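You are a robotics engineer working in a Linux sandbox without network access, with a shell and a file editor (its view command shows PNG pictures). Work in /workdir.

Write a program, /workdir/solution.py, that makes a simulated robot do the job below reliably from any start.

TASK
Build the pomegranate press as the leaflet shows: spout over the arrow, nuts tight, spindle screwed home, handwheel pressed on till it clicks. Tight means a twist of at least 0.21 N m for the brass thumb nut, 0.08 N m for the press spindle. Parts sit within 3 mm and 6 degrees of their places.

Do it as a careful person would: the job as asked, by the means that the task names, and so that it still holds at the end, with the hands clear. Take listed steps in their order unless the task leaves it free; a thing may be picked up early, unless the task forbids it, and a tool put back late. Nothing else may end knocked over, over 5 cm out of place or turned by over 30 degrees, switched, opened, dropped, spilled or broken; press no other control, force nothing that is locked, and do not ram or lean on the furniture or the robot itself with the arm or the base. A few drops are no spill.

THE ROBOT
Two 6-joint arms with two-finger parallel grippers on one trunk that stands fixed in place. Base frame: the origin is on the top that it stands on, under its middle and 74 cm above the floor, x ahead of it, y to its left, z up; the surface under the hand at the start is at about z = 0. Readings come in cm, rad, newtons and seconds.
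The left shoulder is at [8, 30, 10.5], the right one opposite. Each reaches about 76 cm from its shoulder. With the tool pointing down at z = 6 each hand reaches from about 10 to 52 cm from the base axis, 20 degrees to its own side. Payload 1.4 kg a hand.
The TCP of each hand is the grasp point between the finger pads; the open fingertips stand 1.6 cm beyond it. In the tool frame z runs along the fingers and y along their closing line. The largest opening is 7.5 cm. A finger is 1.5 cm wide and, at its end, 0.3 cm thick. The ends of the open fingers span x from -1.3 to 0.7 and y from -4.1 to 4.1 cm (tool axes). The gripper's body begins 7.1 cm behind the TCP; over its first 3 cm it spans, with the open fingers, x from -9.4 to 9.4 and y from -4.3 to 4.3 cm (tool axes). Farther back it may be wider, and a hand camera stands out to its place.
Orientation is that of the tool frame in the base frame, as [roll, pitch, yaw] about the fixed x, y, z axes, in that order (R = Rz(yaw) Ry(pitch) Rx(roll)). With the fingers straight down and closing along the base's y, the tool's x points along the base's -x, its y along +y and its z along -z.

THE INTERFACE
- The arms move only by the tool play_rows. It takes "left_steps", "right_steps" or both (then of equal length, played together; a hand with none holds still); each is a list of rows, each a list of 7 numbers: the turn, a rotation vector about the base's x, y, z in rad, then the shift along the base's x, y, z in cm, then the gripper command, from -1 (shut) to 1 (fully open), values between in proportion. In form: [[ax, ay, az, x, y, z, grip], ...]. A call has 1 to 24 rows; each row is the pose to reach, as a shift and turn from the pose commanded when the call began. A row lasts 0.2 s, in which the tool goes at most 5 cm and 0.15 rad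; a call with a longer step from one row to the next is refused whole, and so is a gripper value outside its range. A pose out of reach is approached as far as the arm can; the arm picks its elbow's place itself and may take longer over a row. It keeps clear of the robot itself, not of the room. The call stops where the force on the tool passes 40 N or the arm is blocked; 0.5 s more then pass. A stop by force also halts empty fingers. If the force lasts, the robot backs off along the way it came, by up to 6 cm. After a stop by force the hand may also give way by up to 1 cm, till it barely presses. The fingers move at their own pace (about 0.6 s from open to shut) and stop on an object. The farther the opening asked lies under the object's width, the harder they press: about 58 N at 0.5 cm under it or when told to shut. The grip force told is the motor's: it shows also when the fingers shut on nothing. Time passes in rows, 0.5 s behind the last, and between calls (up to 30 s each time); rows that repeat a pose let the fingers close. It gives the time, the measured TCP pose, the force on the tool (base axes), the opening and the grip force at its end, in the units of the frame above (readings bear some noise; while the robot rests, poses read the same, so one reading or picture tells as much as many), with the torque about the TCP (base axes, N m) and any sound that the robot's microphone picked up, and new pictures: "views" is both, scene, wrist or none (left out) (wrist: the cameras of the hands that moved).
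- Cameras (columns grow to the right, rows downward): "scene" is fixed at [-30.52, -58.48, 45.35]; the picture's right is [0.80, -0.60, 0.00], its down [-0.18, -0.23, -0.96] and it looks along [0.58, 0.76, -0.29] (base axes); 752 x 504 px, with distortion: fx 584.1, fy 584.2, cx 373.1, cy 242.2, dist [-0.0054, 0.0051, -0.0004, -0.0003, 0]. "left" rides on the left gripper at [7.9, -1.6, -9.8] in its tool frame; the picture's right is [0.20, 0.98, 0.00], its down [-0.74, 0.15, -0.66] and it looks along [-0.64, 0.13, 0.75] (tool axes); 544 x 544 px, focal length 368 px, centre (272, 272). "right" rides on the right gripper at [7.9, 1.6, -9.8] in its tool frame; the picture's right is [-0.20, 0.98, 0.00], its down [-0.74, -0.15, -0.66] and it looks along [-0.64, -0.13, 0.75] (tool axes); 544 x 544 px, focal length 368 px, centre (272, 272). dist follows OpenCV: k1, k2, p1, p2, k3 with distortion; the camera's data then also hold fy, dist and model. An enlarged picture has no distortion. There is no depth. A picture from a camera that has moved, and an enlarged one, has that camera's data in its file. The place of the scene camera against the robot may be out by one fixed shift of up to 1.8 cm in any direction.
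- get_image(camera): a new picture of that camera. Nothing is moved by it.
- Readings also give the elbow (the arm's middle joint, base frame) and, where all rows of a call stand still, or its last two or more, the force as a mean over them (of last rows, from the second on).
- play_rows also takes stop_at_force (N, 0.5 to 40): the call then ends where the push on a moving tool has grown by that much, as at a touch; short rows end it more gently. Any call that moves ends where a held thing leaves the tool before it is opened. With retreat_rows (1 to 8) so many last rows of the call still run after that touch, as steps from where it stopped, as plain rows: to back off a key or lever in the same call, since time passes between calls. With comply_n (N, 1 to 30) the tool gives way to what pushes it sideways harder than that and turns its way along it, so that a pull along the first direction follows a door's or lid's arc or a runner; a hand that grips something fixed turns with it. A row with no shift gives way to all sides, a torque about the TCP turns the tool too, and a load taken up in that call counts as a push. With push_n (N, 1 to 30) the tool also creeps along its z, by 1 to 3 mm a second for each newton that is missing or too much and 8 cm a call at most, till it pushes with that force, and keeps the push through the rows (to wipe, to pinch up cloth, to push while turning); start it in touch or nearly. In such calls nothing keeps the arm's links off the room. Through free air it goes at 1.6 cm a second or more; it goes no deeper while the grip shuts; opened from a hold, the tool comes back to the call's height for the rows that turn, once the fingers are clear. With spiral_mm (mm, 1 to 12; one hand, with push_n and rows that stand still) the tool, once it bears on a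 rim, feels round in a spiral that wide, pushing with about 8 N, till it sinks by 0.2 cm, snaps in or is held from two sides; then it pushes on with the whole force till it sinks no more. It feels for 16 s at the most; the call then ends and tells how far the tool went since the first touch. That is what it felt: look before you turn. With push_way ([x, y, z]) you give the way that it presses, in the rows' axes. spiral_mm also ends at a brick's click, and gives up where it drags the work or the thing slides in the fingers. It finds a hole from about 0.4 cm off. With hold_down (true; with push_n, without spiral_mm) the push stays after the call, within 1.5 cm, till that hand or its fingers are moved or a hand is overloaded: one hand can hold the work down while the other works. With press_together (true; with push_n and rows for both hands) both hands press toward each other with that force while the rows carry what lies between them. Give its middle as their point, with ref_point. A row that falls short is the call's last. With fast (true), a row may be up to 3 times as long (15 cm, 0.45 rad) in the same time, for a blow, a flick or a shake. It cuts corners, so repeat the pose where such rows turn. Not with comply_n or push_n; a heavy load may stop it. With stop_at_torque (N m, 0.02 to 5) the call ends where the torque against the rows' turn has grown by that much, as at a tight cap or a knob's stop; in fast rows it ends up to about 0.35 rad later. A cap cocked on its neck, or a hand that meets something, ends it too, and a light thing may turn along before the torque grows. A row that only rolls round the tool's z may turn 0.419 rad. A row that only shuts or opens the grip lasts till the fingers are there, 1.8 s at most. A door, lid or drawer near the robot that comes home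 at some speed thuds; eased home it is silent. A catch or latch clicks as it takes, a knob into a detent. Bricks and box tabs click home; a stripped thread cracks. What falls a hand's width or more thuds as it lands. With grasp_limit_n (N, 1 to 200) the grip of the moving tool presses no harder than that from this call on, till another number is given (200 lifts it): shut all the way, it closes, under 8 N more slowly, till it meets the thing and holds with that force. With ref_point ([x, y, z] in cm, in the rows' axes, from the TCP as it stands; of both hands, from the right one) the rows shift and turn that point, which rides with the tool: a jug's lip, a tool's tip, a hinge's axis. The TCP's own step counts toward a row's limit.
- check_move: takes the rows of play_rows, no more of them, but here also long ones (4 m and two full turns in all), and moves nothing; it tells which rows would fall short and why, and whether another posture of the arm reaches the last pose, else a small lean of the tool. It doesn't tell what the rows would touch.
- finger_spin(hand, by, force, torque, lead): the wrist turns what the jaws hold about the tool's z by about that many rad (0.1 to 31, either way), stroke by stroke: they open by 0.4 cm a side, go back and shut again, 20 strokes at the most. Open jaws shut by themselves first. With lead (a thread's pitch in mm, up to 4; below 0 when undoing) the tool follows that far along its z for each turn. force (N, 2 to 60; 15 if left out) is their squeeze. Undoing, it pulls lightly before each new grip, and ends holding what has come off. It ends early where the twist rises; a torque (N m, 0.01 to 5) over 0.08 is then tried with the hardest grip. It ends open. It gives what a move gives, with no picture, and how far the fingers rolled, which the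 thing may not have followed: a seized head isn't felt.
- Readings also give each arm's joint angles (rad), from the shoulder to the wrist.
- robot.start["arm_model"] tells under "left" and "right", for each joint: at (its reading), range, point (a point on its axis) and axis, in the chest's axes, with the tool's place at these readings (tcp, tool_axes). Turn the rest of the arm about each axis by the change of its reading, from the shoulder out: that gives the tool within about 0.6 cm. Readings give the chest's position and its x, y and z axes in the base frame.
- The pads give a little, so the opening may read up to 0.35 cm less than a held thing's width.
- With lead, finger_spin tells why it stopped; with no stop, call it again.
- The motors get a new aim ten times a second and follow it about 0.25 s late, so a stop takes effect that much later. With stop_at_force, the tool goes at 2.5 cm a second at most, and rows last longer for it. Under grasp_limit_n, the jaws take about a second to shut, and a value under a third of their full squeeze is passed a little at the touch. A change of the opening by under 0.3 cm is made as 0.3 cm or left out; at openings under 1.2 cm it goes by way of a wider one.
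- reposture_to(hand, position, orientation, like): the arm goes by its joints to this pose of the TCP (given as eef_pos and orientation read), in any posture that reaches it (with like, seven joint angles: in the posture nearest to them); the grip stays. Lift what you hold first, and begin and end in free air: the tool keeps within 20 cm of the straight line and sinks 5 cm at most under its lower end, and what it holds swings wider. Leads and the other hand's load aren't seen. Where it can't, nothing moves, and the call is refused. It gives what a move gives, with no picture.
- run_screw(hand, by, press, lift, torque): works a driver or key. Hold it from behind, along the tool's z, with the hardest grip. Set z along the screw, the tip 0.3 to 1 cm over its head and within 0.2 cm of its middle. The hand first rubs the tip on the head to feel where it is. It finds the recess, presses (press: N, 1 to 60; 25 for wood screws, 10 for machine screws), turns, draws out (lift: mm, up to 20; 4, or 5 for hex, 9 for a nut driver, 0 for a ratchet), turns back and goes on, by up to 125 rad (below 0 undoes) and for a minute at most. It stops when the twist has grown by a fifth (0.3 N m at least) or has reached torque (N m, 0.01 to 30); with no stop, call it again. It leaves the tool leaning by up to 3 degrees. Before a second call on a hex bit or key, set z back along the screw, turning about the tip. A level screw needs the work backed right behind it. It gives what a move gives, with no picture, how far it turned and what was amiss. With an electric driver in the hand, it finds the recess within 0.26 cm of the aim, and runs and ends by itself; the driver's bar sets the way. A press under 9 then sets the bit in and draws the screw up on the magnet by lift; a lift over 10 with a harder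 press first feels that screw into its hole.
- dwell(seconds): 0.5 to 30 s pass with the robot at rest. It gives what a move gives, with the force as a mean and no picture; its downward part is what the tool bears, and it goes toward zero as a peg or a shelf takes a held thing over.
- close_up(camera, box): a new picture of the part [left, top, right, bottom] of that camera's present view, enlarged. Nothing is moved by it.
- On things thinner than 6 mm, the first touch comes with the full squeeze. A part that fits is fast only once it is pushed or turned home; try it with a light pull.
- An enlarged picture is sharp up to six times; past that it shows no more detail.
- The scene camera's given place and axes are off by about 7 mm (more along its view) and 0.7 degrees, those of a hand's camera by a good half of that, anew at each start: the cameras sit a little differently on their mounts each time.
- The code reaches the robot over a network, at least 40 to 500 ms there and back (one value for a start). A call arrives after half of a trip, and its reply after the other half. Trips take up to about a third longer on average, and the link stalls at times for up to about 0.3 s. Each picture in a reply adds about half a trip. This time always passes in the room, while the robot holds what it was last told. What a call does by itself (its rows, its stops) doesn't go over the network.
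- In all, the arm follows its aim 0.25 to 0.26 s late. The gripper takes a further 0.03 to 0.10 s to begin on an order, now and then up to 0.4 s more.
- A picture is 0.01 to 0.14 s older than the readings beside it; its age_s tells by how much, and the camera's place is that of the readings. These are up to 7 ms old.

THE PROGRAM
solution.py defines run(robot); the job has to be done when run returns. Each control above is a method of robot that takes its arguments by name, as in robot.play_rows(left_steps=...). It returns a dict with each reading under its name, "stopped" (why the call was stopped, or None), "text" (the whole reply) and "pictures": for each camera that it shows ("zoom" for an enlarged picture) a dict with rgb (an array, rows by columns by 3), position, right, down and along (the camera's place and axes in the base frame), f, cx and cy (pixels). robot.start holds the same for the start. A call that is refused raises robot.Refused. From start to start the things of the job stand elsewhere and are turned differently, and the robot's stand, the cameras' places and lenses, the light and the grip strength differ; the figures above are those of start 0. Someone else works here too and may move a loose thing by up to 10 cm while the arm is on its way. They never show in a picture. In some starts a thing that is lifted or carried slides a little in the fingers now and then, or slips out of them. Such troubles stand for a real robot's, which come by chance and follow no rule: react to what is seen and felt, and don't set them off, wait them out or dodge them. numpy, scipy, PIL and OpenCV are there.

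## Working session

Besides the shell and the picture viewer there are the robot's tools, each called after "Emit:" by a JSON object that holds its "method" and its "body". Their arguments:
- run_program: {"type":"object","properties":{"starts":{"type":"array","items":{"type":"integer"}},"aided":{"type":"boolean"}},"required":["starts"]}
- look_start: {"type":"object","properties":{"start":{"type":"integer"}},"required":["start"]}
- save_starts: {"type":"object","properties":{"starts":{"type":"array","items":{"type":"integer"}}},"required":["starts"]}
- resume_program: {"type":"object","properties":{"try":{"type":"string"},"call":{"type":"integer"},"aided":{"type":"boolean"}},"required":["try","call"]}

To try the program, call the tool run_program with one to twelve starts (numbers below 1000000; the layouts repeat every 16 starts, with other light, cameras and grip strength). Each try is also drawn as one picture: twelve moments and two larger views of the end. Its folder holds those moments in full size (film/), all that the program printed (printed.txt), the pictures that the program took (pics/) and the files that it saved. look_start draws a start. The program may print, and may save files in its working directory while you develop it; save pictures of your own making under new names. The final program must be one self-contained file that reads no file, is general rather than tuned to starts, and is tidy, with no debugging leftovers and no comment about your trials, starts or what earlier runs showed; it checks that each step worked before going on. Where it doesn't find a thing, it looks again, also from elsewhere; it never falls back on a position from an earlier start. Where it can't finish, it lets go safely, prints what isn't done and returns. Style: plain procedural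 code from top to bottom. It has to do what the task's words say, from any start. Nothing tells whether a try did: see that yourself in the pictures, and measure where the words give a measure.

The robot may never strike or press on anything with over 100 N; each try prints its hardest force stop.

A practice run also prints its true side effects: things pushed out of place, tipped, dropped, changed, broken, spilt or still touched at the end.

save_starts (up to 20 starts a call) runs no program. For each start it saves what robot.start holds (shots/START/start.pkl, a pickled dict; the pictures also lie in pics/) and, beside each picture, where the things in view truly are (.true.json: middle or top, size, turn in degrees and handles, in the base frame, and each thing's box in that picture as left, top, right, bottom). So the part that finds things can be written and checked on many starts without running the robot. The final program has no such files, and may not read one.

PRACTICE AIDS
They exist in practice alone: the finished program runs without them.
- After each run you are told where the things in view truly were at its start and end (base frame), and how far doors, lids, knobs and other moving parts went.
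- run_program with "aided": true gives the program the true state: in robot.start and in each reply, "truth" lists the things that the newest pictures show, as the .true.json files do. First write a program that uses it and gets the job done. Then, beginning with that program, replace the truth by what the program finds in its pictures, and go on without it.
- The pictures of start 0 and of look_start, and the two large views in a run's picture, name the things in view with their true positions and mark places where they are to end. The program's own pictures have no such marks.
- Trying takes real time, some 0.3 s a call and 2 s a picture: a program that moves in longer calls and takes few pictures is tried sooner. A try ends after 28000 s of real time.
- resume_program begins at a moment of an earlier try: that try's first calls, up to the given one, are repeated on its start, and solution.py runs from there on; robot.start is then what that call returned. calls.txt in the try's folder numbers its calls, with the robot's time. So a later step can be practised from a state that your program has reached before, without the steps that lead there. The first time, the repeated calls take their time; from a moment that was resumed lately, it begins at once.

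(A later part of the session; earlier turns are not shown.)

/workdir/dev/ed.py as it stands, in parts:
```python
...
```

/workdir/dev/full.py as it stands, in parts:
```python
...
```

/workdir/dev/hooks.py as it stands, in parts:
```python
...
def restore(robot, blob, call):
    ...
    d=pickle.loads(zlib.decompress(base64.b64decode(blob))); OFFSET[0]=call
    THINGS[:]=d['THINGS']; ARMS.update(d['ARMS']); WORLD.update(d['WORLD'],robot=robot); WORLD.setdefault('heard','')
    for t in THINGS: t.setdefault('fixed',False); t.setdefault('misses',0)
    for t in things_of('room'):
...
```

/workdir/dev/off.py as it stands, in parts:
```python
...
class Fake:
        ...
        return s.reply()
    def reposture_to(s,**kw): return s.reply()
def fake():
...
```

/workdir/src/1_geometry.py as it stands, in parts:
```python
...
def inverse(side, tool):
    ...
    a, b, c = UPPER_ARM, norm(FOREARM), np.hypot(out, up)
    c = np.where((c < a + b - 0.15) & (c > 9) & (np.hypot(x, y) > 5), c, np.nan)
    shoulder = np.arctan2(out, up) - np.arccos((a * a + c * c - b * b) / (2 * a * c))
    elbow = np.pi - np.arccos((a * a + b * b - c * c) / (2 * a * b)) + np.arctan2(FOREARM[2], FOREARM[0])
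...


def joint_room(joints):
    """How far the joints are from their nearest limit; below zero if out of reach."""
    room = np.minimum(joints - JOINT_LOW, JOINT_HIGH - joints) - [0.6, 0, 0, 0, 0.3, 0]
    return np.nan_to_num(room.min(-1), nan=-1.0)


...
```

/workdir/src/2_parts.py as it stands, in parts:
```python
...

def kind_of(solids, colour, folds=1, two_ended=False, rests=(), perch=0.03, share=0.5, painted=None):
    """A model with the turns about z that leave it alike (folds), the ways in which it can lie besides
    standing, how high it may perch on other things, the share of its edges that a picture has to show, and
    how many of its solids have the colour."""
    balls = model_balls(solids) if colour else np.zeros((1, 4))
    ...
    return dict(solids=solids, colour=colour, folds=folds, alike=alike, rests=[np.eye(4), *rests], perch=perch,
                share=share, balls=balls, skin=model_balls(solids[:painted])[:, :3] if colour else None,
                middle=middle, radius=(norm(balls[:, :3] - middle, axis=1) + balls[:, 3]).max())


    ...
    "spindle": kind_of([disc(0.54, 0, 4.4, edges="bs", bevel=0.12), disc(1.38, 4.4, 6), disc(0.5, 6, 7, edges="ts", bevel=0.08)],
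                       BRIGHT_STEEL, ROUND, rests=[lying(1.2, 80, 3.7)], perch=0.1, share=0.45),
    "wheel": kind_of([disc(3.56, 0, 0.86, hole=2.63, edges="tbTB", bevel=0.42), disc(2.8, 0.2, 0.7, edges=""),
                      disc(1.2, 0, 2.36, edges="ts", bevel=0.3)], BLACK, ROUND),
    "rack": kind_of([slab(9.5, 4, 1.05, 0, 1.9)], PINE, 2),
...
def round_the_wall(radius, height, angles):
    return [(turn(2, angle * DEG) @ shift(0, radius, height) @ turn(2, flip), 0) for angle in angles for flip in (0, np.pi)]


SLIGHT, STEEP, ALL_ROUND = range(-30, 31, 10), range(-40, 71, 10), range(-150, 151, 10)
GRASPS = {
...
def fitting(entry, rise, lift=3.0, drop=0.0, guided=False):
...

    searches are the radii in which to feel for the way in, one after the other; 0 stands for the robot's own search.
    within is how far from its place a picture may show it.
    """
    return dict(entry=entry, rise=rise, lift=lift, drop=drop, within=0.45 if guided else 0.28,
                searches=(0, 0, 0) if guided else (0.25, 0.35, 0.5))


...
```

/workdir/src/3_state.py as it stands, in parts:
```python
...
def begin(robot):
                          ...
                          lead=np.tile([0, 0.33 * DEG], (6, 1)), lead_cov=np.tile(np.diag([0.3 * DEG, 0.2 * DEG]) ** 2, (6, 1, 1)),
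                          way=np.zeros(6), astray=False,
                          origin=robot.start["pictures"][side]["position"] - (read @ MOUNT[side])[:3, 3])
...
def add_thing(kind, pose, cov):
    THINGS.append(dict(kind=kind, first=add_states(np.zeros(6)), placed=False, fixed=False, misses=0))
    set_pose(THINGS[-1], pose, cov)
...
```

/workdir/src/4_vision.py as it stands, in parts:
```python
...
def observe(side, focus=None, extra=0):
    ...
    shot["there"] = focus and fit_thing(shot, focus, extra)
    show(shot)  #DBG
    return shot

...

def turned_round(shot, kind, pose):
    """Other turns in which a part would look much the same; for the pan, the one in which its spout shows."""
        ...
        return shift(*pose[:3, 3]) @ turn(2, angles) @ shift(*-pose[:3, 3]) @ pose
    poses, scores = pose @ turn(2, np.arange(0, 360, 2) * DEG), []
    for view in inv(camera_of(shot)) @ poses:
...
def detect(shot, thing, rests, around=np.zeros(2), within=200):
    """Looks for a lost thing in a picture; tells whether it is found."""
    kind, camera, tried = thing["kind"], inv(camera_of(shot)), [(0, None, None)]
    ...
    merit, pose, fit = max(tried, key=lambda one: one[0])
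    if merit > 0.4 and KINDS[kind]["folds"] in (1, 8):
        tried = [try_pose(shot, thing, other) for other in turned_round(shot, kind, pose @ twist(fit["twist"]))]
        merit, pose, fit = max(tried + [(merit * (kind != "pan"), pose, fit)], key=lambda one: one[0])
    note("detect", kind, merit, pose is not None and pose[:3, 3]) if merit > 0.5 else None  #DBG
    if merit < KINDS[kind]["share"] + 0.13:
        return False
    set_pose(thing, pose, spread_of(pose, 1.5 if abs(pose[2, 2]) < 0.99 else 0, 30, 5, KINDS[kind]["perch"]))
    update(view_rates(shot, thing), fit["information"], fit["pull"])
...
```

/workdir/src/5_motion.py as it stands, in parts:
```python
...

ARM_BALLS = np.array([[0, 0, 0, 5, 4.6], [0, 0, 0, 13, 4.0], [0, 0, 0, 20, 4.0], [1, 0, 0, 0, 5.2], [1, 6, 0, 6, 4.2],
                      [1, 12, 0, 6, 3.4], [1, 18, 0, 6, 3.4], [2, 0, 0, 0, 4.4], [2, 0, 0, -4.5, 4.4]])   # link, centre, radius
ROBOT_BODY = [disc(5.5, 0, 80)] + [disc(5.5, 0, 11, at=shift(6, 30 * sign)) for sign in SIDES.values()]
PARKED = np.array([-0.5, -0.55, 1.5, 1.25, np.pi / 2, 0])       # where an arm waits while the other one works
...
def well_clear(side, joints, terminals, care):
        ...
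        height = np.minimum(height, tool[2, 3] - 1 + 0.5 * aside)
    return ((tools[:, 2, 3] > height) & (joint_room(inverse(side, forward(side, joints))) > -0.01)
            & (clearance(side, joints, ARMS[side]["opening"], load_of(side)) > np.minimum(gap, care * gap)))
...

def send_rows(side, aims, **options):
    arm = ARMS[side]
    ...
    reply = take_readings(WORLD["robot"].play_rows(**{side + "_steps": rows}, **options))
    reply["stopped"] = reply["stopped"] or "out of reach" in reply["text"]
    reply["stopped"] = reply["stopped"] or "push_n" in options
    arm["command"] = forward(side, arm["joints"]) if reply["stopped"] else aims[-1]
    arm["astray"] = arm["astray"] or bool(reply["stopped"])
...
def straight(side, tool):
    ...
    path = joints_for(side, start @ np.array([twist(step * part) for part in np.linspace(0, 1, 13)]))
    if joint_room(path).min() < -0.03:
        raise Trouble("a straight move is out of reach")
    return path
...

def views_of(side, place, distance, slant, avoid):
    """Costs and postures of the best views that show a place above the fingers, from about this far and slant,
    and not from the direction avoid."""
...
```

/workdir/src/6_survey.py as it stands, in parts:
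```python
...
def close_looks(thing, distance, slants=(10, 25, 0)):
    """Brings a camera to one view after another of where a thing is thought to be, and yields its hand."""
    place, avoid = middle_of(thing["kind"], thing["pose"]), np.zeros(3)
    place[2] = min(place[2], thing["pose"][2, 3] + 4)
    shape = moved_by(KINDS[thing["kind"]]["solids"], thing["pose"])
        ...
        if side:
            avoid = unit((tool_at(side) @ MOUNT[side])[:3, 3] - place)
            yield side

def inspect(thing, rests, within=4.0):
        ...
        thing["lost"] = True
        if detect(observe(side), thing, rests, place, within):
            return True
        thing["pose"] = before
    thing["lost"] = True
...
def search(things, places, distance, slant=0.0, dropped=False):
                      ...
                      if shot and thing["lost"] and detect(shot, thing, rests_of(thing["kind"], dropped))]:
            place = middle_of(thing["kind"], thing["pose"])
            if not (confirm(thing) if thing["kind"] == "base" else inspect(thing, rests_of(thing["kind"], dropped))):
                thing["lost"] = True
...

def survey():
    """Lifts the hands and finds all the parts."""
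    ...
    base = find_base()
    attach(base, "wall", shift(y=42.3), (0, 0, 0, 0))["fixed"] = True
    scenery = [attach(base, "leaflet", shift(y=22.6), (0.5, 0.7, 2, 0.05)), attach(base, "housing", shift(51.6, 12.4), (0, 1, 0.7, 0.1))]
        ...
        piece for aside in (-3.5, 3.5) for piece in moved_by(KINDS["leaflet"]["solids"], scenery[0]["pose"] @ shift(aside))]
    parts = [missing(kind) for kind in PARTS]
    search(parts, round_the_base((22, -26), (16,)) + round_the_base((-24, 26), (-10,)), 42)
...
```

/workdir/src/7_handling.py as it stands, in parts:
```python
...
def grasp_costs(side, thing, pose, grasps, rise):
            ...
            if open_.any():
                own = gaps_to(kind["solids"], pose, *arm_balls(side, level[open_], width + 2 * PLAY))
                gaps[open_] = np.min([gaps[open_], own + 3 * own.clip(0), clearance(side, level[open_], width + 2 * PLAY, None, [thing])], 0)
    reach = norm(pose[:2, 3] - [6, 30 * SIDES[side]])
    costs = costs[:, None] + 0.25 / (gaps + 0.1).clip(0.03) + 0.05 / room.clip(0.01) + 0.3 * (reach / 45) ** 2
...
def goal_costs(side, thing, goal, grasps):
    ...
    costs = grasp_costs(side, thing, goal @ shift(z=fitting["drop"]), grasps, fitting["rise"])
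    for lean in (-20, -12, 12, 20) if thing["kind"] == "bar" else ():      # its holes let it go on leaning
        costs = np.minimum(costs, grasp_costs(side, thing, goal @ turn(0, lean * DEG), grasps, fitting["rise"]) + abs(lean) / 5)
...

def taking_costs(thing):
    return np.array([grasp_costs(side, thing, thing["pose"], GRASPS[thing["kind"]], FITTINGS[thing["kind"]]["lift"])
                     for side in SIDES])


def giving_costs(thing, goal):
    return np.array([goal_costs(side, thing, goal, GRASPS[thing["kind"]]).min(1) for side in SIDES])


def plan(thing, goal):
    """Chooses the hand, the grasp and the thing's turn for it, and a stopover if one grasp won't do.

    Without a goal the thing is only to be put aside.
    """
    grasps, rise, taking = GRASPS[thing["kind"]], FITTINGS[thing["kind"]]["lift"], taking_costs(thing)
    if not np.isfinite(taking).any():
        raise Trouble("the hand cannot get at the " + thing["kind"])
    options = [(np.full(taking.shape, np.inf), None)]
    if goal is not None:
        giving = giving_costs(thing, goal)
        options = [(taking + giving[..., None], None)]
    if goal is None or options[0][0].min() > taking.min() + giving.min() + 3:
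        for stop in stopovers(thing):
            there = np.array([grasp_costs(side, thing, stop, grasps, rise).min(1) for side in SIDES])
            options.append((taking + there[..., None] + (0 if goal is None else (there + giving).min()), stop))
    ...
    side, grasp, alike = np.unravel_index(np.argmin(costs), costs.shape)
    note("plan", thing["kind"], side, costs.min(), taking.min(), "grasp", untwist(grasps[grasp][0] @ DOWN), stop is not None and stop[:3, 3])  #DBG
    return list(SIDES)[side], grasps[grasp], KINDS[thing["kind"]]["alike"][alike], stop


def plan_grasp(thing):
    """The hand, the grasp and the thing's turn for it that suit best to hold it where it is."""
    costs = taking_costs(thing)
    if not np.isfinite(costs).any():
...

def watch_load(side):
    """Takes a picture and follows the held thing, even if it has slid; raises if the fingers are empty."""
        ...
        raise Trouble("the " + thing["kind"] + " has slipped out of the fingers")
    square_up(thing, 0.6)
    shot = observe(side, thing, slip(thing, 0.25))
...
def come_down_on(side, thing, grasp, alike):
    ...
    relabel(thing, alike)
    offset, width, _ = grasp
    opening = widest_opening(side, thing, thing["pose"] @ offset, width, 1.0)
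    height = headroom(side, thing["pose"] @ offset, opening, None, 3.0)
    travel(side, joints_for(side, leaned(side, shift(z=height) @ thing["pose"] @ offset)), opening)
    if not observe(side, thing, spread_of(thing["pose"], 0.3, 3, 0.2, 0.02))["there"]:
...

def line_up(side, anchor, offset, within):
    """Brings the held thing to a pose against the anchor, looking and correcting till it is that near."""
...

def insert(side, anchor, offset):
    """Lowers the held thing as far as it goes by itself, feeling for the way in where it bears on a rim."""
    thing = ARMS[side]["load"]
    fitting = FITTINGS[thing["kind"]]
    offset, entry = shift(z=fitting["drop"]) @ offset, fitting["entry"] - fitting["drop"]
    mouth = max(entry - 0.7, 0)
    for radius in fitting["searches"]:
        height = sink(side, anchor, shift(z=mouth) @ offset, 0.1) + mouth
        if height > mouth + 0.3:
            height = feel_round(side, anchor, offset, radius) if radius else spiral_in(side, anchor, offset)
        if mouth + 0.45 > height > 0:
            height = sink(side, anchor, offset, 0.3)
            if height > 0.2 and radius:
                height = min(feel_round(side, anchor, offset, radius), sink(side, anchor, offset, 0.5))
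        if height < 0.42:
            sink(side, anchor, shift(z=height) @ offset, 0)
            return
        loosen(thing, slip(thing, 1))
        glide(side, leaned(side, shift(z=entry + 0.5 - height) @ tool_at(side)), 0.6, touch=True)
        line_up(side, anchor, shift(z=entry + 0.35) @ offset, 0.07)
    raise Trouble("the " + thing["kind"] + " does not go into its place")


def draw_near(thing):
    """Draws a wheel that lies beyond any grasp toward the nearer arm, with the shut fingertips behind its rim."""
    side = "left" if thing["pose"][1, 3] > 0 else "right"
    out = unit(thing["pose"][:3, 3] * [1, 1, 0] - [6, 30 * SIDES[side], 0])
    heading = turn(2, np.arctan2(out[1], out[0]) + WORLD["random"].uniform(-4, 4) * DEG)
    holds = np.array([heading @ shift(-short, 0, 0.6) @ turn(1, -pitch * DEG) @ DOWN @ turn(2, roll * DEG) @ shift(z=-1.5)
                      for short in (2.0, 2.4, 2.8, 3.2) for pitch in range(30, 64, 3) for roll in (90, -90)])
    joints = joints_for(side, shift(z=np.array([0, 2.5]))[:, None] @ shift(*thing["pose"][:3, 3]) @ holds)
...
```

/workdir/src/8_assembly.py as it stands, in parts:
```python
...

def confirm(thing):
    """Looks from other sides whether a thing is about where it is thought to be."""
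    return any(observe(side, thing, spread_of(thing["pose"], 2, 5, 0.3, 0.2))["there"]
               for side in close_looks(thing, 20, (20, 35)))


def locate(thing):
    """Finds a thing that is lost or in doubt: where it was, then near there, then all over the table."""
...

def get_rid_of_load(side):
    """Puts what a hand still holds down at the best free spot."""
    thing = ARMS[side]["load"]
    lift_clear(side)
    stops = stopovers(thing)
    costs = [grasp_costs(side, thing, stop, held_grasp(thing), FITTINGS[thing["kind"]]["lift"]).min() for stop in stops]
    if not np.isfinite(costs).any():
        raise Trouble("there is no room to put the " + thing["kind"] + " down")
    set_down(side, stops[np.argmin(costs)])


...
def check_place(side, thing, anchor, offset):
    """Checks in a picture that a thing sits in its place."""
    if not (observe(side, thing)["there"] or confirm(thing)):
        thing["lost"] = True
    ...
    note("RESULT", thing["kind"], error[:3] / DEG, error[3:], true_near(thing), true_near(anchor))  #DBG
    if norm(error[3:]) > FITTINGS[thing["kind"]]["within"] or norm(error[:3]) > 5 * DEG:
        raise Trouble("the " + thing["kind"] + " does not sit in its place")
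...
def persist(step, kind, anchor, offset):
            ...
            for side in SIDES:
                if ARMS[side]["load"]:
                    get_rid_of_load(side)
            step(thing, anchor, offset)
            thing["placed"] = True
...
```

```bash
cd /workdir; cp -r src tmp/src_before_AH; cat > tmp/edA.py <<'E'
exec(open('/workdir/dev/ed.py').read())
# --- D: stretch
sub(1,'''    c = np.where((c < a + b - 0.15) & (c > 9) & (np.hypot(x, y) > 5), c, np.nan)
''','''    c = np.where((c < a + b + 0.3) & (c > 9) & (np.hypot(x, y) > 5), c.clip(max=a + b - 0.01), np.nan)
''')
sub(1,'''    """How far the joints are from their nearest limit; below zero if out of reach."""
    room = np.minimum(joints - JOINT_LOW, JOINT_HIGH - joints) - [0.6, 0, 0, 0, 0.3, 0]
    return np.nan_to_num(room.min(-1), nan=-1.0)
''','''    """How far the joints are from their nearest limit and the arm from its full stretch; below zero if out of reach."""
    room = np.minimum(joints - JOINT_LOW, JOINT_HIGH - joints) - [0.6, 0, 0, 0, 0.3, 0]
    bend = (joints[..., 2] - np.arctan2(FOREARM[2], FOREARM[0])).clip(0)
    return np.nan_to_num(np.minimum(room.min(-1), 0.8 * bend ** 2 - 0.015), nan=-1.0)
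''')
sub(5,'(joint_room(inverse(side, forward(side, joints))) > -0.01)','(joint_room(inverse(side, forward(side, joints))) > -0.016)')
sub(5,'''    if joint_room(path).min() < -0.03:
        raise Trouble("a straight move is out of reach")''','''    path[0] = ARMS[side]["joints"]
    if joint_room(path[1:]).min() < -0.03:
        raise Trouble("a straight move is out of reach")''')
# --- E: arm balls
between(5,'ARM_BALLS = ','ROBOT_BODY','''# Balls that fill the arm: link, centre, radius.
ARM_BALLS = np.array([[0, 0, 0, 5, 4.6], [0, 0, 0, 13, 4.0], [0, 0, 0, 20, 3.6], [1, 0, 2, 0, 5.2], [1, 0, -2, 0, 5.2],
                      [1, 6, 0, 6, 4.2], [1, 12, 0, 6, 3.4], [1, 18, 0, 6, 3.4], [2, 0, 0, 0, 4.4], [2, 0, 0, -4.5, 4.4],
                      [2, 5.2, 0, -7.4, 3.6]])
''')
sub(3,'way=np.zeros(6), astray=False,','way=np.zeros(6), astray=False, shunned=[],')
sub(7,'''                own = gaps_to(kind["solids"], pose, *arm_balls(side, level[open_], width + 2 * PLAY))
                gaps[open_] = np.min([gaps[open_], own + 3 * own.clip(0), clearance(side, level[open_], width + 2 * PLAY, None, [thing])], 0)
''','''                gaps[open_] = np.minimum(gaps[open_], clearance(side, level[open_], width + 2 * PLAY, None, [thing]))
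                if not thing["hand"]:
                    own = gaps_to(kind["solids"], pose, *arm_balls(side, level[open_], width + 2 * PLAY))
                    gaps[open_] = np.minimum(gaps[open_], own + 3 * own.clip(0))
''')
sub(7,'''    for lean in (-20, -12, 12, 20) if''','''    if fitting["guided"]:           # the camera tells the aim best when it looks from above
        costs += 3 * (1 - unit((np.array([grasp[0] for grasp in grasps]) @ MOUNT[side])[:, None, :3, 3])[..., 2]) ** 2
    for lean in (-20, -12, 12, 20) if''')
sub(2,'''    return dict(entry=entry, rise=rise, lift=lift, drop=drop, within=0.45 if guided else 0.28,
                searches=(0, 0, 0) if guided else (0.25, 0.35, 0.5))
''','''    return dict(entry=entry, rise=rise, lift=lift, drop=drop, guided=guided, within=0.45 if guided else 0.28)
''')
sub(2,'''
    searches are the radii in which to feel for the way in, one after the other; 0 stands for the robot's own search.
    within is''','''
    within is''')
between(7,'def taking_costs','def giving_costs','''def taking_costs(thing):
    """The costs of taking a thing where it lies, for each hand; they are higher near tool poses that have failed."""
    grasps, costs = GRASPS[thing["kind"]], []
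    tools = thing["pose"] @ KINDS[thing["kind"]]["alike"] @ np.array([grasp[0] for grasp in grasps])[:, None]
    for side, arm in ARMS.items():
        costs.append(grasp_costs(side, thing, thing["pose"], grasps, FITTINGS[thing["kind"]]["lift"]))
        for tool, weight in arm["shunned"]:
            costs[-1] += weight * np.exp(-np.square((tools - tool) * [1, 1, 1, 0.25]).sum((-1, -2)) / 0.15)
    return np.array(costs)


def guard_refuses(side, tool):
    """Whether the robot would keep the hand from a tool pose close to its shoulder."""
    arm, out = ARMS[side], tool[:3, 3] * [1, 1, 0] - [6, 30 * SIDES[side], 0]
    if norm(out) > 20:
        return False
    aim = forward(side, joints_for(side, tool) + arm["lead"][:, 0])
    rows = rows_to(side, [shift(*2 * unit(out) + [0, 0, 12]) @ aim, shift(*-0.3 * unit(out)) @ aim])
    answer = WORLD["robot"].check_move(**{side + "_steps": rows})["text"]
    note("guard", answer[:150])  #DBG
    return "row 2: the arm would meet" in answer or "no clear posture" in answer


''')
sub(7,'''    note("plan", thing["kind"], side, costs.min(), taking.min(), "grasp", untwist(grasps[grasp][0] @ DOWN), stop is not None and stop[:3, 3])  #DBG
    return list(SIDES)[side], grasps[grasp], KINDS[thing["kind"]]["alike"][alike], stop
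''','''    note("plan", thing["kind"], side, costs.min(), taking.min(), "grasp", untwist(grasps[grasp][0] @ DOWN), stop is not None and stop[:3, 3])  #DBG
    side, grasp, alike = list(SIDES)[side], grasps[grasp], KINDS[thing["kind"]]["alike"][alike]
    if patience and guard_refuses(side, thing["pose"] @ alike @ grasp[0]):
        ARMS[side]["shunned"].append((thing["pose"] @ alike @ grasp[0], 20))
        return plan(thing, goal, patience - 1)
    return side, grasp, alike, stop
''')
sub(7,'def plan(thing, goal):','def plan(thing, goal, patience=12):')
sub(7,'''    offset, width, _ = grasp
    opening = widest_opening(side, thing, thing["pose"] @ offset, width, 1.0)
''','''    offset, width, _ = grasp
    ARMS[side]["shunned"].append((thing["pose"] @ offset, 1.5))
    opening = widest_opening(side, thing, thing["pose"] @ offset, width, 1.0)
''')
between(5,'def send_rows','    reply["stopped"] = reply["stopped"] or "out','''def rows_to(side, aims):
    arm = ARMS[side]
    return [[*untwist(aim @ inv(arm["command"]))[:3].tolist(), *(aim - arm["command"])[:3, 3].tolist(), arm["grip"] / 3.75 - 1]
            for aim in aims]


def send_rows(side, aims, **options):
    arm = ARMS[side]
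    reply = take_readings(WORLD["robot"].play_rows(**{side + "_steps": rows_to(side, aims)}, **options))
''')
sub(5,'''    reply["stopped"] = reply["stopped"] or "out of reach" in reply["text"]
    reply["stopped"] = reply["stopped"] or "push_n" in options
''','''    reply["stopped"] = reply["stopped"] or "out of reach" in reply["text"] or "push_n" in options
''')
# --- C: insert
between(7,'def insert(','def draw_near','''def insert(side, anchor, offset):
    """Lowers the held thing as far as it goes by itself, feeling for the way in where it bears on a rim.

    A picture tells the aim worst along the line of sight, so further attempts begin farther off and nearer.
    """
    thing = ARMS[side]["load"]
    fitting = FITTINGS[thing["kind"]]
    offset, entry, guided = shift(z=fitting["drop"]) @ offset, fitting["entry"] - fitting["drop"], fitting["guided"]
    mouth = max(entry - 0.7, 0)
    sight = unit((inv(anchor["pose"]) @ tool_at(side) @ MOUNT[side])[:3, 2] * [1, 1, 0]) * guided
    for attempt, (radius, farther) in enumerate(((0.25, 0), (0.35, 0.25), (0.5, -0.25), (0.5, 0))):
        aim = shift(*farther * sight) @ offset
        if attempt:
            loosen(thing, slip(thing, 1))
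            glide(side, leaned(side, shift(z=entry + 0.5 - error_of(thing, anchor["pose"] @ aim)[5]) @ tool_at(side)), 0.6, touch=True)
            line_up(side, anchor, shift(z=entry + 0.35) @ aim, 0.07)
        height = sink(side, anchor, shift(z=mouth) @ aim, 0.1) + mouth
        if height > mouth + 0.3:
            height = spiral_in(side, anchor, aim) if guided else feel_round(side, anchor, aim, radius)
        if mouth + 0.45 > height > 0 and not is_aside(thing, anchor["pose"] @ aim):
            height = sink(side, anchor, aim, 0.3)
            if height > 0.2 and not guided:
                height = min(feel_round(side, anchor, aim, radius), sink(side, anchor, aim, 0.5))
        if height < 0.42 and not is_aside(thing, anchor["pose"] @ aim):
            if sink(side, anchor, shift(z=height) @ aim, 0) < 0.4:
                return
    raise Trouble("the " + thing["kind"] + " does not go into its place")


''')
sub(7,'''def line_up(''','''def is_aside(thing, goal):
    """Whether a held thing has slid off to the side of its goal."""
    return norm(error_of(thing, goal)[3:5]) > 0.5


def line_up(''')
# --- H: load checks
between(7,'def watch_load','    square_up(thing, 0.6)','''def has_load(side):
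    """Whether the hand still holds a thing; one that has slipped out counts as lost."""
    arm, thing = ARMS[side], ARMS[side]["load"]
    if thing and arm["opening"] < thing["width"] - min(0.6, 0.75 * thing["width"]):
        arm["load"] = None
        thing.update(pose=pose_of(thing), hand=None, lost=True)
    return arm["load"] is not None


def watch_load(side):
    """Takes a picture and follows the held thing, even if it has slid; raises if the fingers are empty."""
    thing = ARMS[side]["load"]
    if not has_load(side):
        raise Trouble("the " + thing["kind"] + " has slipped out of the fingers")
''')
between(8,'def get_rid_of_load','    stops = stopovers','''def get_rid_of_load(side):
    """Puts what a hand still holds down at the best free spot."""
    thing = ARMS[side]["load"]
    if thing:
        set_grip(side, 0)
    if not has_load(side):
        return
    if clearance(side, ARMS[side]["joints"], thing["width"], load_of(side))[0] < 1:
        lift_clear(side)
''')
sub(8,'''                if ARMS[side]["load"]:
                    get_rid_of_load(side)
            step(''','''                get_rid_of_load(side)
            step(''')
sub(8,'''                if ARMS[side]["load"]:
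                    get_rid_of_load(side)
                park(side)''','''                get_rid_of_load(side)
                park(side)''')
E
python tmp/edA.py; sed -i "s/    THINGS\[:\]=d\['THINGS'\]; ARMS.update(d\['ARMS'\]);/    THINGS[:]=d['THINGS']; ARMS.update(d['ARMS']); [a.setdefault('shunned',[]) for a in ARMS.values()];/" dev/hooks.py; sed -i "s/    def reposture_to(s,\*\*kw): return s.reply()/&\n    def check_move(s,**kw): return dict(text='')/" dev/off.py; python dev/mk.py dev/full.py; grep -nE "RESULT (pan|floor)" runs/024_start*/notes.txt | cut -c1-200 | sed 's/notes.txt:[0-9]*://'
```

```text
2132 lines
runs/024_start48/84: RESULT pan [ 0.03 -0.12 -0.4 ] [-0.01 -0.03  0.03] T[28.8, 28.0, 5.1] y-93.0 t0 
runs/024_start48/118: RESULT floor [-0.1  -0.02 -0.01] [-0.03 -0.01  0.06] T[30.0, 28.0, 5.3] y-91.0 t0 T[28.8, 28.0, 5.1] y-93.0 t0
runs/024_start49/105: RESULT pan [-0.09 -0.27  0.17] [0.01 0.06 0.02] T[28.8, 27.9, 5.1] y-89.0 t0 
runs/024_start49/144: RESULT floor [0.25 0.31 0.04] [-0.05 -0.07  0.06] T[30.0, 27.9, 5.3] y178.0 t0 T[28.8, 27.9, 5.1] y-89.0 t0
runs/024_start50/78: RESULT pan [-0.07 -0.22  0.13] [-0.08 -0.01  0.03] T[28.8, 8.1, 5.1] y-90.0 t0 
runs/024_start50/116: RESULT floor [ 0.05 -0.25  0.06] [ 0.   -0.1   0.05] T[30.1, 8.1, 5.3] y-180.0 t0 T[28.8, 8.1, 5.1] y-90.0 t0
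runs/024_start51/91: RESULT pan [-0.32 -0.09 -0.44] [ 0.08 -0.03  0.03] T[28.8, 28.0, 5.1] y-93.0 t0 
runs/024_start51/121: RESULT floor [ 0.37 -0.06  0.35] [-0.09  0.09  0.06] T[30.0, 28.1, 5.3] y180.0 t0 T[28.8, 28.0, 5.1] y-93.0 t0
runs/024_start52/77: RESULT pan [ 0.35  0.06 -0.25] [-0.04 -0.04 -0.01] T[28.7, 28.0, 5.1] y-87.0 t0 
runs/024_start52/106: RESULT floor [-0.03  0.09  0.5 ] [-0.04  0.12  0.07] T[30.0, 28.2, 5.3] y-180.0 t0 T[28.8, 28.1, 5.1] y-87.0 t0
runs/024_start53/132: RESULT pan [ 0.4   0.21 -0.33] [-0.09  0.01 -0.02] T[28.8, 28.0, 5.1] y-87.0 t0 
runs/024_start53/156: RESULT floor [-0.07  0.07  0.08] [-0.   -0.06  0.07] T[29.9, 28.1, 5.3] y-136.0 t0 T[28.8, 28.0, 5.1] y-87.0 t0
runs/024_start54/78: RESULT pan [-0.2   0.19 -0.57] [-0.03  0.14 -0.02] T[28.9, 28.0, 5.1] y-92.0 t0 
runs/024_start54/109: RESULT floor [ 0.14 -0.09 -0.04] [-0.06  0.    0.06] T[30.1, 28.1, 5.3] y-138.0 t0 T[28.9, 28.0, 5.1] y-92.0 t0
runs/024_start55/77: RESULT pan [-0.4  -0.54 -1.  ] [-0.01  0.05 -0.05] T[28.8, 28.0, 5.1] y-88.0 t0 
runs/024_start55/144: RESULT floor [ 0.09  0.1  -0.05] [-0.04 -0.06  0.07] T[30.0, 28.1, 5.3] y138.0 t0 T[28.8, 28.0, 5.1] y-88.0 t0
runs/024_start57/80: RESULT pan [ 0.33  0.06 -0.13] [-0.03  0.03  0.02] T[28.8, 7.9, 5.1] y-85.0 t0 
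runs/024_start57/109: RESULT floor [0.03 0.22 0.11] [0.09 0.04 0.07] T[30.1, 8.0, 5.3] y-137.0 t0 T[28.8, 7.9, 5.1] y-85.0 t0
runs/024_start58/109: RESULT pan [ 0.39 -0.12  0.98] [-0.01 -0.05  0.07] T[28.7, 7.9, 5.1] y-84.0 t0 
runs/024_start58/144: RESULT floor [ 0.01 -0.26 -0.43] [0.06 0.08 0.05] T[29.8, 8.0, 5.3] y-175.0 t0 T[28.7, 7.9, 5.1] y-84.0 t0
runs/024_start59/80: RESULT pan [-0.21  0.27 -0.38] [-0.02 -0.01 -0.05] T[28.8, 28.0, 5.1] y-90.0 t0 
runs/024_start59/115: RESULT floor [ 0.21 -0.08  0.17] [-0.01  0.06  0.06] T[30.1, 28.0, 5.3] y178.0 t0 T[28.8, 28.0, 5.1] y-90.0 t0
runs/024_start61/82: RESULT pan [-0.04  0.05  0.23] [ 0.02  0.05 -0.01] T[28.9, 28.0, 5.1] y-95.0 t0 
runs/024_start61/118: RESULT floor [-0.03  0.07  1.63] [-0.1  -0.03  0.04] T[30.0, 28.0, 5.3] y138.0 t0 T[28.9, 28.0, 5.1] y-95.0 t0
```

```bash
cd /workdir; for s in 48 49 50 51 52 53 54 55 57 58 59 61; do f=runs/024_start$s/notes.txt; echo "== $s $(grep -m1 THINGS $f | grep -oE 'base [^;]*;|pan [^;]*;' | tr '\n' ' ')"; awk '/plan pan/{p=1} p&&/plan pan|before grip|in hand|RESULT pan/{print} /RESULT pan/{exit}' $f | cut -c1-130; done; python - <<'E'
import pickle
for s in (48,49,50,51,52,53,54,55,57,58,59,61):
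    d=pickle.load(open(f'/workdir/runs/024_start{s}/log.pkl','rb')); ys=[]
    for e in d['log'][:135]:
        for t in e['r'].get('truth') or []:
            if t['name']=='juice pan':
                v=(t['yaw'],round(t['centre'][2]))
                if not ys or ys[-1][0]!=v[0]: ys.append(v)
    print(s,ys)
E
```

```text
== 48 base 29.7 28.5 9.9 a-89; pan 10.8 54.7 1.2 a-33; 
51: plan pan 0 1.11 0.49 grasp [ 0.   -0.    3.14  0.17  6.86  2.1 ] False
62: before grip [-0.    0.   -0.01 -0.01  0.03  0.07]
65: in hand [ 0.01  0.    0.   -0.24 -0.    0.06] 0.28
84: RESULT pan [ 0.03 -0.12 -0.4 ] [-0.01 -0.03  0.03] T[28.8, 28.0, 5.1] y-93.0 t0 
== 49 base 29.2 27.9 9.9 a-90; pan 11.4 46.7 1.1 a-3; 
77: plan pan 0 1.03 0.43 grasp [ 0.   -0.    0.   -0.17  6.86  2.1 ] False
85: before grip [ 0.    0.   -0.01  0.   -0.02  0.16]
88: in hand [-0.   -0.   -0.   -0.2   0.01  0.1 ] 0.30
105: RESULT pan [-0.09 -0.27  0.17] [0.01 0.06 0.02] T[28.8, 27.9, 5.1] y-89.0 t0 
== 50 base 30.3 7.5 9.9 a-91; pan 27.1 33.0 1.0 a-60; 
48: plan pan 0 1.26 0.49 grasp [-0.   -0.   -0.26 -1.94 -6.58  2.1 ] False
57: before grip [ 0.    0.   -0.   -0.02 -0.01 -0.05]
60: in hand [-0.    0.    0.03 -0.06 -0.01 -0.06] 0.31
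78: RESULT pan [-0.07 -0.22  0.13] [-0.08 -0.01  0.03] T[28.8, 8.1, 5.1] y-90.0 t0 
== 51 base 29.2 28.3 10.0 a-89; pan 26.6 52.5 1.1 a-109; 
55: plan pan 0 1.14 0.52 grasp [ 0.   -0.    3.14  0.17  6.86  2.1 ] False
63: before grip [-0.    0.   -0.01  0.03  0.04  0.09]
66: in hand [ 0.01  0.    0.   -0.17 -0.02  0.05] 0.26
91: RESULT pan [-0.32 -0.09 -0.44] [ 0.08 -0.03  0.03] T[28.8, 28.0, 5.1] y-93.0 t0 
== 52 base 31.0 27.0 10.0 a-92; pan 22.9 48.9 1.1 a-82; 
45: plan pan 0 1.20 0.50 grasp [ 0.   -0.    1.05 -6.03  3.28  2.1 ] False
56: before grip [-0.    0.    0.   -0.03 -0.04 -0.03]
59: in hand [-0.   -0.   -0.   -0.36  0.03 -0.06] 0.32
77: RESULT pan [ 0.35  0.06 -0.25] [-0.04 -0.04 -0.01] T[28.7, 28.0, 5.1] y-87.0 t0 
== 53 base 31.7 27.6 9.9 a-91; pan 29.2 48.4 1.0 a-91; 
100: plan pan 0 1.32 0.58 grasp [ 0.   -0.    1.05 -6.03  3.28  2.1 ] False
112: before grip [ 0.    0.   -0.    0.06 -0.09 -0.05]
115: in hand [-0.01 -0.   -0.   -0.34  0.02  0.  ] 0.31
132: RESULT pan [ 0.4   0.21 -0.33] [-0.09  0.01 -0.02] T[28.8, 28.0, 5.1] y-87.0 t0 
== 54 base 30.5 27.7 9.9 a-91; pan 20.6 50.4 1.0 a-85; 
49: plan pan 0 1.15 0.50 grasp [ 0.   -0.    3.14  0.17  6.86  2.1 ] False
59: before grip [ 0.   -0.   -0.   -0.02 -0.05 -0.07]
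62: in hand [-0.   -0.01  0.   -0.32 -0.02  0.  ] 0.32
78: RESULT pan [-0.2   0.19 -0.57] [-0.03  0.14 -0.02] T[28.9, 28.0, 5.1] y-92.0 t0 
== 55 base 29.0 27.7 10.0 a-91; pan 13.3 51.1 1.1 a60; 
49: plan pan 0 1.07 0.46 grasp [ 0.   -0.    0.   -0.17  6.86  2.1 ] False
58: before grip [-0.   -0.    0.   -0.08 -0.02  0.02]
61: in hand [ 0.   -0.01 -0.   -0.4   0.02  0.06] 0.33
77: RESULT pan [-0.4  -0.54 -1.  ] [-0.01  0.05 -0.05] T[28.8, 28.0, 5.1] y-88.0 t0 
== 57 base 29.7 7.6 9.8 a-91; pan 23.0 32.9 0.9 a-96; 
47: plan pan 0 1.25 0.49 grasp [ 0.   -0.    1.05 -6.03  3.28  2.1 ] False
58: before grip [ 0.    0.    0.   -0.06  0.05  0.  ]
61: in hand [ 0.   -0.   -0.   -0.35  0.02  0.12] 0.31
80: RESULT pan [ 0.33  0.06 -0.13] [-0.03  0.03  0.02] T[28.8, 7.9, 5.1] y-85.0 t0 
== 58 base 30.5 7.2 9.8 a-91; pan 25.1 28.9 1.1 a-5; 
72: plan pan 0 1.27 0.45 grasp [ 0.   -0.    1.31 -6.67  1.61  2.1 ] False
81: before grip [-0.    0.   -0.    0.   -0.02  0.05]
84: in hand [ 0.   -0.01 -0.   -0.49  0.01  0.02] 0.31
109: RESULT pan [ 0.39 -0.12  0.98] [-0.01 -0.05  0.07] T[28.7, 7.9, 5.1] y-84.0 t0 
== 59 base 29.2 27.5 10.0 a-90; pan 16.0 48.0 1.1 a-87; 
55: plan pan 0 1.05 0.45 grasp [ 0.   -0.    3.14  0.17  6.86  2.1 ] False
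63: before grip [ 0.   -0.    0.    0.05 -0.08 -0.02]
66: in hand [-0.   -0.    0.01 -0.29 -0.01 -0.02] 0.32
80: RESULT pan [-0.21  0.27 -0.38] [-0.02 -0.01 -0.05] T[28.8, 28.0, 5.1] y-90.0 t0 
== 61 base 28.4 28.1 9.9 a-90; pan 11.6 51.7 1.3 a-131; 
46: plan pan 0 1.03 0.45 grasp [ 0.   -0.    3.14  0.17  6.86  2.1 ] False
59: before grip [ 0.01 -0.   -0.   -0.02  0.04  0.05]
62: in hand [ 0.01  0.01  0.   -0.19 -0.02  0.03] 0.24
82: RESULT pan [-0.04  0.05  0.23] [ 0.02  0.05 -0.01] T[28.9, 28.0, 5.1] y-95.0 t0 
48 [(-34.0, 1), (-38.0, 1), (-37.0, 3), (-94.0, 28), (-93.0, 7)]
49 [(-4.0, 1), (-3.0, 1), (-93.0, 18), (-88.0, 7), (-89.0, 7), (-88.0, 5), (-89.0, 5)]
50 [(-59.0, 1), (-62.0, 1), (-63.0, 4), (-88.0, 9), (-90.0, 7)]
51 [(-110.0, 1), (-112.0, 1), (-83.0, 11), (-93.0, 7)]
52 [(-80.0, 1), (-78.0, 1), (-79.0, 3), (-82.0, 13), (-87.0, 9), (-88.0, 6), (-87.0, 5)]
53 [(-90.0, 1), (-87.0, 1), (-88.0, 12), (-87.0, 10)]
54 [(-84.0, 1), (-87.0, 1), (-91.0, 7), (-92.0, 8)]
55 [(61.0, 1), (64.0, 1), (-50.0, 19), (-88.0, 8)]
57 [(-96.0, 1), (-93.0, 1), (-92.0, 4), (-87.0, 8), (-88.0, 9), (-86.0, 6), (-85.0, 6)]
58 [(-4.0, 1), (0.0, 1), (-67.0, 16), (-85.0, 13), (-84.0, 6), (-85.0, 6), (-84.0, 6)]
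59 [(-87.0, 1), (-91.0, 1), (-94.0, 29), (-89.0, 8), (-90.0, 6)]
61 [(-133.0, 1), (-137.0, 1), (-135.0, 3), (-94.0, 9), (-95.0, 6)]
```

```bash
cd /workdir; cat > tmp/edB.py <<'E'
exec(open('/workdir/dev/ed.py').read())
# --- G
sub(2,'''    return [(turn(2, angle * DEG) @ shift(0, radius, height) @ turn(2, flip), 0) for angle in angles for flip in (0, np.pi)]
''','''    """Places on a round wall, set so that it meets the middle of the pads and is not turned by them."""
    return [(turn(2, angle * DEG) @ shift(0, radius, height) @ turn(2, flip) @ shift(-0.3), 0)
            for angle in angles for flip in (0, np.pi)]
''')
sub(2,'SLIGHT, STEEP, ALL_ROUND = range(-30, 31, 10), range(-40, 71, 10), range(-150, 151, 10)','STEEP, ALL_ROUND = range(-40, 71, 10), range(-150, 151, 10)')
sub(8,'''    """Checks in a picture that a thing sits in its place."""
    if not (observe(side, thing)["there"] or confirm(thing)):''','''    """Checks in a picture that a thing sits in its place; for the pan's spout it takes a view from farther off."""
    if not (observe(side, thing)["there"] and thing["kind"] != "pan" or confirm(thing)):''')
sub(8,'norm(error[:3]) > 5 * DEG','norm(error[:3]) > (4 if thing["kind"] == "pan" else 5) * DEG')
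sub(8,'''    pan = persist(set_in, "pan", base, shift(z=4.08))
    floor = persist(set_in, "floor", pan, shift(z=0.35))
''','''    persist(set_in, "pan", base, shift(z=4.08))
    floor = persist(set_in, "floor", base, shift(z=4.47))
''')
# --- B
between(4,'def turned_round','    poses, scores = pose','''def lookalikes(shot, kind, pose):
    """Other poses in which a part would look much the same; for the pan, the one in which its spout shows."""
    if kind == "full rack":
        return pose @ shift(np.array([-4.5, 4.5]))
    if kind != "pan":
        angles = [-15, 0, 15] if kind == "floor" else [180] if KINDS[kind]["folds"] == 1 else []
        return shift(*pose[:3, 3]) @ turn(2, np.array(angles) * DEG) @ shift(*-pose[:3, 3]) @ pose
''')
sub(4,'''    if merit > 0.4 and KINDS[kind]["folds"] in (1, 8):
        tried = [try_pose(shot, thing, other) for other in turned_round(''','''    if merit > 0.4:
        tried = [try_pose(shot, thing, other) for other in lookalikes(''')
sub(4,'''    if merit < KINDS[kind]["share"] + 0.13:
        return False
''','''    if merit < KINDS[kind]["merit"]:
        return 0
''')
sub(4,'''    show(shot)  #DBG
    return True''','''    show(shot)  #DBG
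    return merit''')
sub(4,'''Looks for a lost thing in a picture; tells whether it is found."""''','''Looks for a lost thing in a picture; gives the merit of the find, or 0."""''')
sub(2,'share=0.5, painted=None):','share=0.5, merit=0.63, painted=None):')
sub(2,'''the share of its edges that a picture has to show, and
    how many of its solids have the colour."""''','''the share of its edges that a picture has to show, the
    merit that a fresh find needs, and how many of its solids have the colour."""''')
sub(2,'share=share, balls=balls,','share=share, merit=merit, balls=balls,')
sub(2,'perch=0.1, share=0.45)','perch=0.1, share=0.45, merit=0.57)')
sub(2,'bevel=0.3)], BLACK, ROUND)','bevel=0.3)], BLACK, ROUND, merit=0.79)')
between(8,'def confirm','def locate','')
sub(6,'''def inspect(thing''','''def confirm(thing):
    """Looks from other sides whether a thing is about where it is thought to be."""
    return any(observe(side, thing, spread_of(thing["pose"], 2, 5, 0.3, 0.2))["there"]
               for side in close_looks(thing, 20, (25, 35)))


def inspect(thing''')
sub(6,'''        if detect(observe(side), thing, rests, place, within):
            return True
''','''        merit = detect(observe(side), thing, rests, place, within)
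        if merit > 0.72 or merit and confirm(thing):
            return True
''')
sub(6,'''    place, avoid = middle_of(thing["kind"], thing["pose"]), np.zeros(3)
''','''    place = middle_of(thing["kind"], thing["pose"])
''')
sub(6,'''slant, avoid)
        finally:''','''slant, thing["seen_from"])
        finally:''')
sub(6,'''            avoid = unit((tool_at(side) @ MOUNT[side])[:3, 3] - place)
''','''            thing["seen_from"] = unit((tool_at(side) @ MOUNT[side])[:3, 3] - place)
''')
sub(3,'placed=False, fixed=False, misses=0)','placed=False, fixed=False, misses=0, seen_from=np.zeros(3))')
# --- A
sub(6,'''def survey():''','''def find_leaflet(base):
    """The leaflet stands behind the base; how far aside is told by where the foot of its sheet shows white."""
    asides, votes = np.arange(-37, 37.1, 0.5), 0
    sheet = base["pose"] @ shift(y=22.6) @ turn(0, 61.5 * DEG)
    for place in round_the_base((22, -22), (17,)):
        side = look_at(place, 42)
        if side:
            shot = observe(side)
            points = carry(inv(camera_of(shot)) @ sheet, np.array([(x, y, 0) for x in asides for y in (0.7, 1.5, 2.5, 3.5, 5)]))
            votes += (seen_by(shot, points) * (has_colour("leaflet", tints(shot, points)[0]) - 0.35)).reshape(-1, 5).sum(1)
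    aside = asides[42 + np.argmax(np.convolve(votes, np.ones(85), "valid"))] if np.any(votes) else 0
    note("leaflet", aside)  #DBG
    return attach(base, "leaflet", shift(aside, 22.6), (0.5, 0.7, 0.8, 0.05))


def survey():''')
between(6,'    attach(base, "wall"','    parts = [missing','''    scenery = [find_leaflet(base), attach(base, "housing", shift(51.6, 12.4), (0, 1, 0.7, 0.1))]
    attach(base, "wall", shift(y=42.3), (0, 0, 0, 0))["fixed"] = True
    WORLD["keep_out"] = [slab(45, 130, 1, -5, 10, at=shift(50))] + [
        piece for aside in (-1.5, 1.5) for piece in moved_by(KINDS["leaflet"]["solids"], scenery[0]["pose"] @ shift(aside))]
''')
E
python tmp/edB.py; sed -i "s/t.setdefault('misses',0)/t.setdefault('misses',0); t.setdefault('seen_from',np.zeros(3))/" dev/hooks.py; python dev/mk.py dev/full.py
cat > tmp/s15.py <<'E'
exec(open('/workdir/dev/off.py').read())
SHOW['on']=False
def state(run): return int(sorted(glob.glob(f'/workdir/runs/{run}/state*.pkl'))[0][-8:-4])
for run in sys.argv[1:]:
    n=state(run); load(run,n); base=things_of('base')[0]; lf=things_of('leaflet')[0]; was=(inv(base['pose'])@lf['pose'])[:2,3]
    log=pickle.load(open(f'/workdir/runs/{run}/log.pkl','rb'))['log']
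    THINGS[:]=[base]
    asides=np.arange(-37,37.1,0.5); sheet = base["pose"] @ shift(y=22.6) @ turn(0, 61.5 * DEG); out=[]
    for i,e in enumerate(log[:n]):
        if e['name']!='get_image' or i<6: continue
        k=shot_at(run,i+1); shot=take_shot(k)
        points = carry(inv(camera_of(shot)) @ sheet, np.array([(x, y, 0) for x in asides for y in (0.7, 1.5, 2.5, 3.5, 5)]))
        seen=seen_by(shot, points); v=(seen * (has_colour("leaflet", tints(shot, points)[0]) - 0.35)).reshape(-1, 5).sum(1)
        if seen.sum()>250: out.append('%.1f(%d..%d)'%(asides[42+np.argmax(np.convolve(v,np.ones(85),'valid'))],*asides[np.flatnonzero(seen)[[0,-1]]//5]))
    print(run,was,' '.join(out[:9]))
E
python tmp/s15.py 024_start{48,49,50,51,52,53,54,55,57,58,59,61} 021_start24
```

```text
2152 lines
024_start48 [-1.49 22.91] -13.5(-27..6) -11.5(-37..23) 12.0(2..34) 1.0(-17..20)
024_start49 [ 0.01 22.43] -1.0(-33..25) 11.5(1..32) 2.0(-19..21) -13.5(-24..7) -16.0(-37..-5)
024_start50 [ 3.35 23.16] 11.5(-9..36) -15.5(-37..6) 16.0(9..37) 16.0(5..37) 0.5(-37..11)
024_start51 [ 0.08 22.41] -8.0(-34..20) 16.0(8..37) 16.0(8..37) -14.0(-24..6) -2.5(-37..0) 10.0(-3..33) -2.0(-22..17) -15.5(-26..5) -16.0(-37..-7)
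024_start52 [ 1.09 23.22] -14.0(-30..6) 1.5(-32..29) 16.0(8..37) 16.0(4..37) -15.0(-37..-1) 11.5(-4..34) -11.5(-29..8) -16.0(-35..-7)
024_start53 [ 0.03 22.59] -12.0(-34..8) -16.0(-37..21) 16.0(7..37) 0.0(-37..-3) 13.0(-1..34) -0.5(-15..19) -13.0(-32..8) -12.5(-27..8) -16.0(-37..-4)
024_start54 [-0.07 22.53] -13.5(-29..6) -0.5(-37..29) -16.0(-28..4) 13.0(-7..23)
024_start55 [-0.95 22.63] -0.5(-27..25) 16.0(9..37) -5.0(-37..-5) -4.0(-31..6) 4.5(-37..-3) -5.0(-37..-9) 16.0(10..37) 14.0(-6..33)
024_start57 [ 1.46 22.79] 12.0(-10..35) -14.0(-37..9) 16.0(-4..37) 16.0(2..37) 7.5(-2..28)
024_start58 [ 1.11 23.38] 11.0(-10..36) -10.5(-32..10) 11.5(-6..30) 9.5(-2..35) -16.0(-37..2) -16.0(-37..-6)
024_start59 [-1.59 23.35] -16.0(-31..23) 16.0(7..37) 16.0(11..37) -6.0(-37..0) -13.5(-28..7) 10.0(-5..31) -3.0(-23..18) -9.0(-22..12) -16.0(-35..-7)
024_start61 [-1.88 23.33] -16.0(-28..5) 13.0(-7..34) -16.0(-28..4) -4.5(-37..-1)
021_start24 [-1.2 22.6] 11.5(-13..35) -14.0(-27..7) -16.0(-37..3) -16.0(-37..-2) 12.0(-6..33) -1.5(-17..27) -15.0(-37..6) -16.0(-37..-7)
```

```bash
cd /workdir; cat > tmp/s16.py <<'E'
exec(open('/workdir/dev/off.py').read())
SHOW['on']=False
def state(run): return int(sorted(glob.glob(f'/workdir/runs/{run}/state*.pkl'))[0][-8:-4])
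ims=[]
for run in sys.argv[1:]:
    n=state(run); load(run,n); base=things_of('base')[0]
    log=pickle.load(open(f'/workdir/runs/{run}/log.pkl','rb'))['log']
    THINGS[:]=[base]; c=0
    asides=np.arange(-37,37.1,0.5); sheet = base["pose"] @ shift(y=22.6) @ turn(0, 61.5 * DEG); out=[]
    for i,e in enumerate(log[:n]):
        if e['name']!='get_image' or i<6: continue
        k=shot_at(run,i+1); shot=take_shot(k)
        points = carry(inv(camera_of(shot)) @ sheet, np.array([(x, y, 0) for x in asides for y in (0.7, 1.5, 2.5, 3.5, 5)]))
        seen=seen_by(shot, points); t=tints(shot, points)[0]
        if seen.sum()>250 and c<2:
            c+=1; im=shot['colours'].clip(0,255).astype(np.uint8)[...,::-1].copy()
            for (u,v),g in zip(project(shot,points)[seen],has_colour('leaflet',t)[seen]): cv2.circle(im,(int(u),int(v)),1,(0,255,0) if g else (0,0,255),-1)
            ims.append(im); X=np.repeat(asides,5); print(run,shot['grey'],np.median(t[seen&(abs(X)<10)],0),np.median(t[seen&(abs(X)>25)],0))
cv2.imwrite('/workdir/tmp/m.jpg',np.vstack([np.hstack(ims[::2]),np.hstack(ims[1::2])]))
E
python tmp/s16.py 024_start{48,55,59} 2>&1 | grep -v Warn
```

```text
024_start48 [3.81 3.78 3.82] [0.01 0.07 1.35] [0.15 0.32 1.11]
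024_start48 [4.23 4.23 4.23] [0.01 0.01 1.04] [0.15 0.26 0.68]
024_start55 [4.24 4.19 4.14] [-0.01  0.    0.98] [0.17 0.28 0.33]
024_start55 [4.28 4.26 4.24] [0.01 0.04 1.14] [0.14 0.27 0.69]
024_start59 [4.17 4.12 4.02] [-0.01 -0.    0.87] [0.12 0.25 0.76]
024_start59 [4.17 4.14 4.02] [ 0.02 -0.03  0.61] [0.19 0.25 0.42]
```

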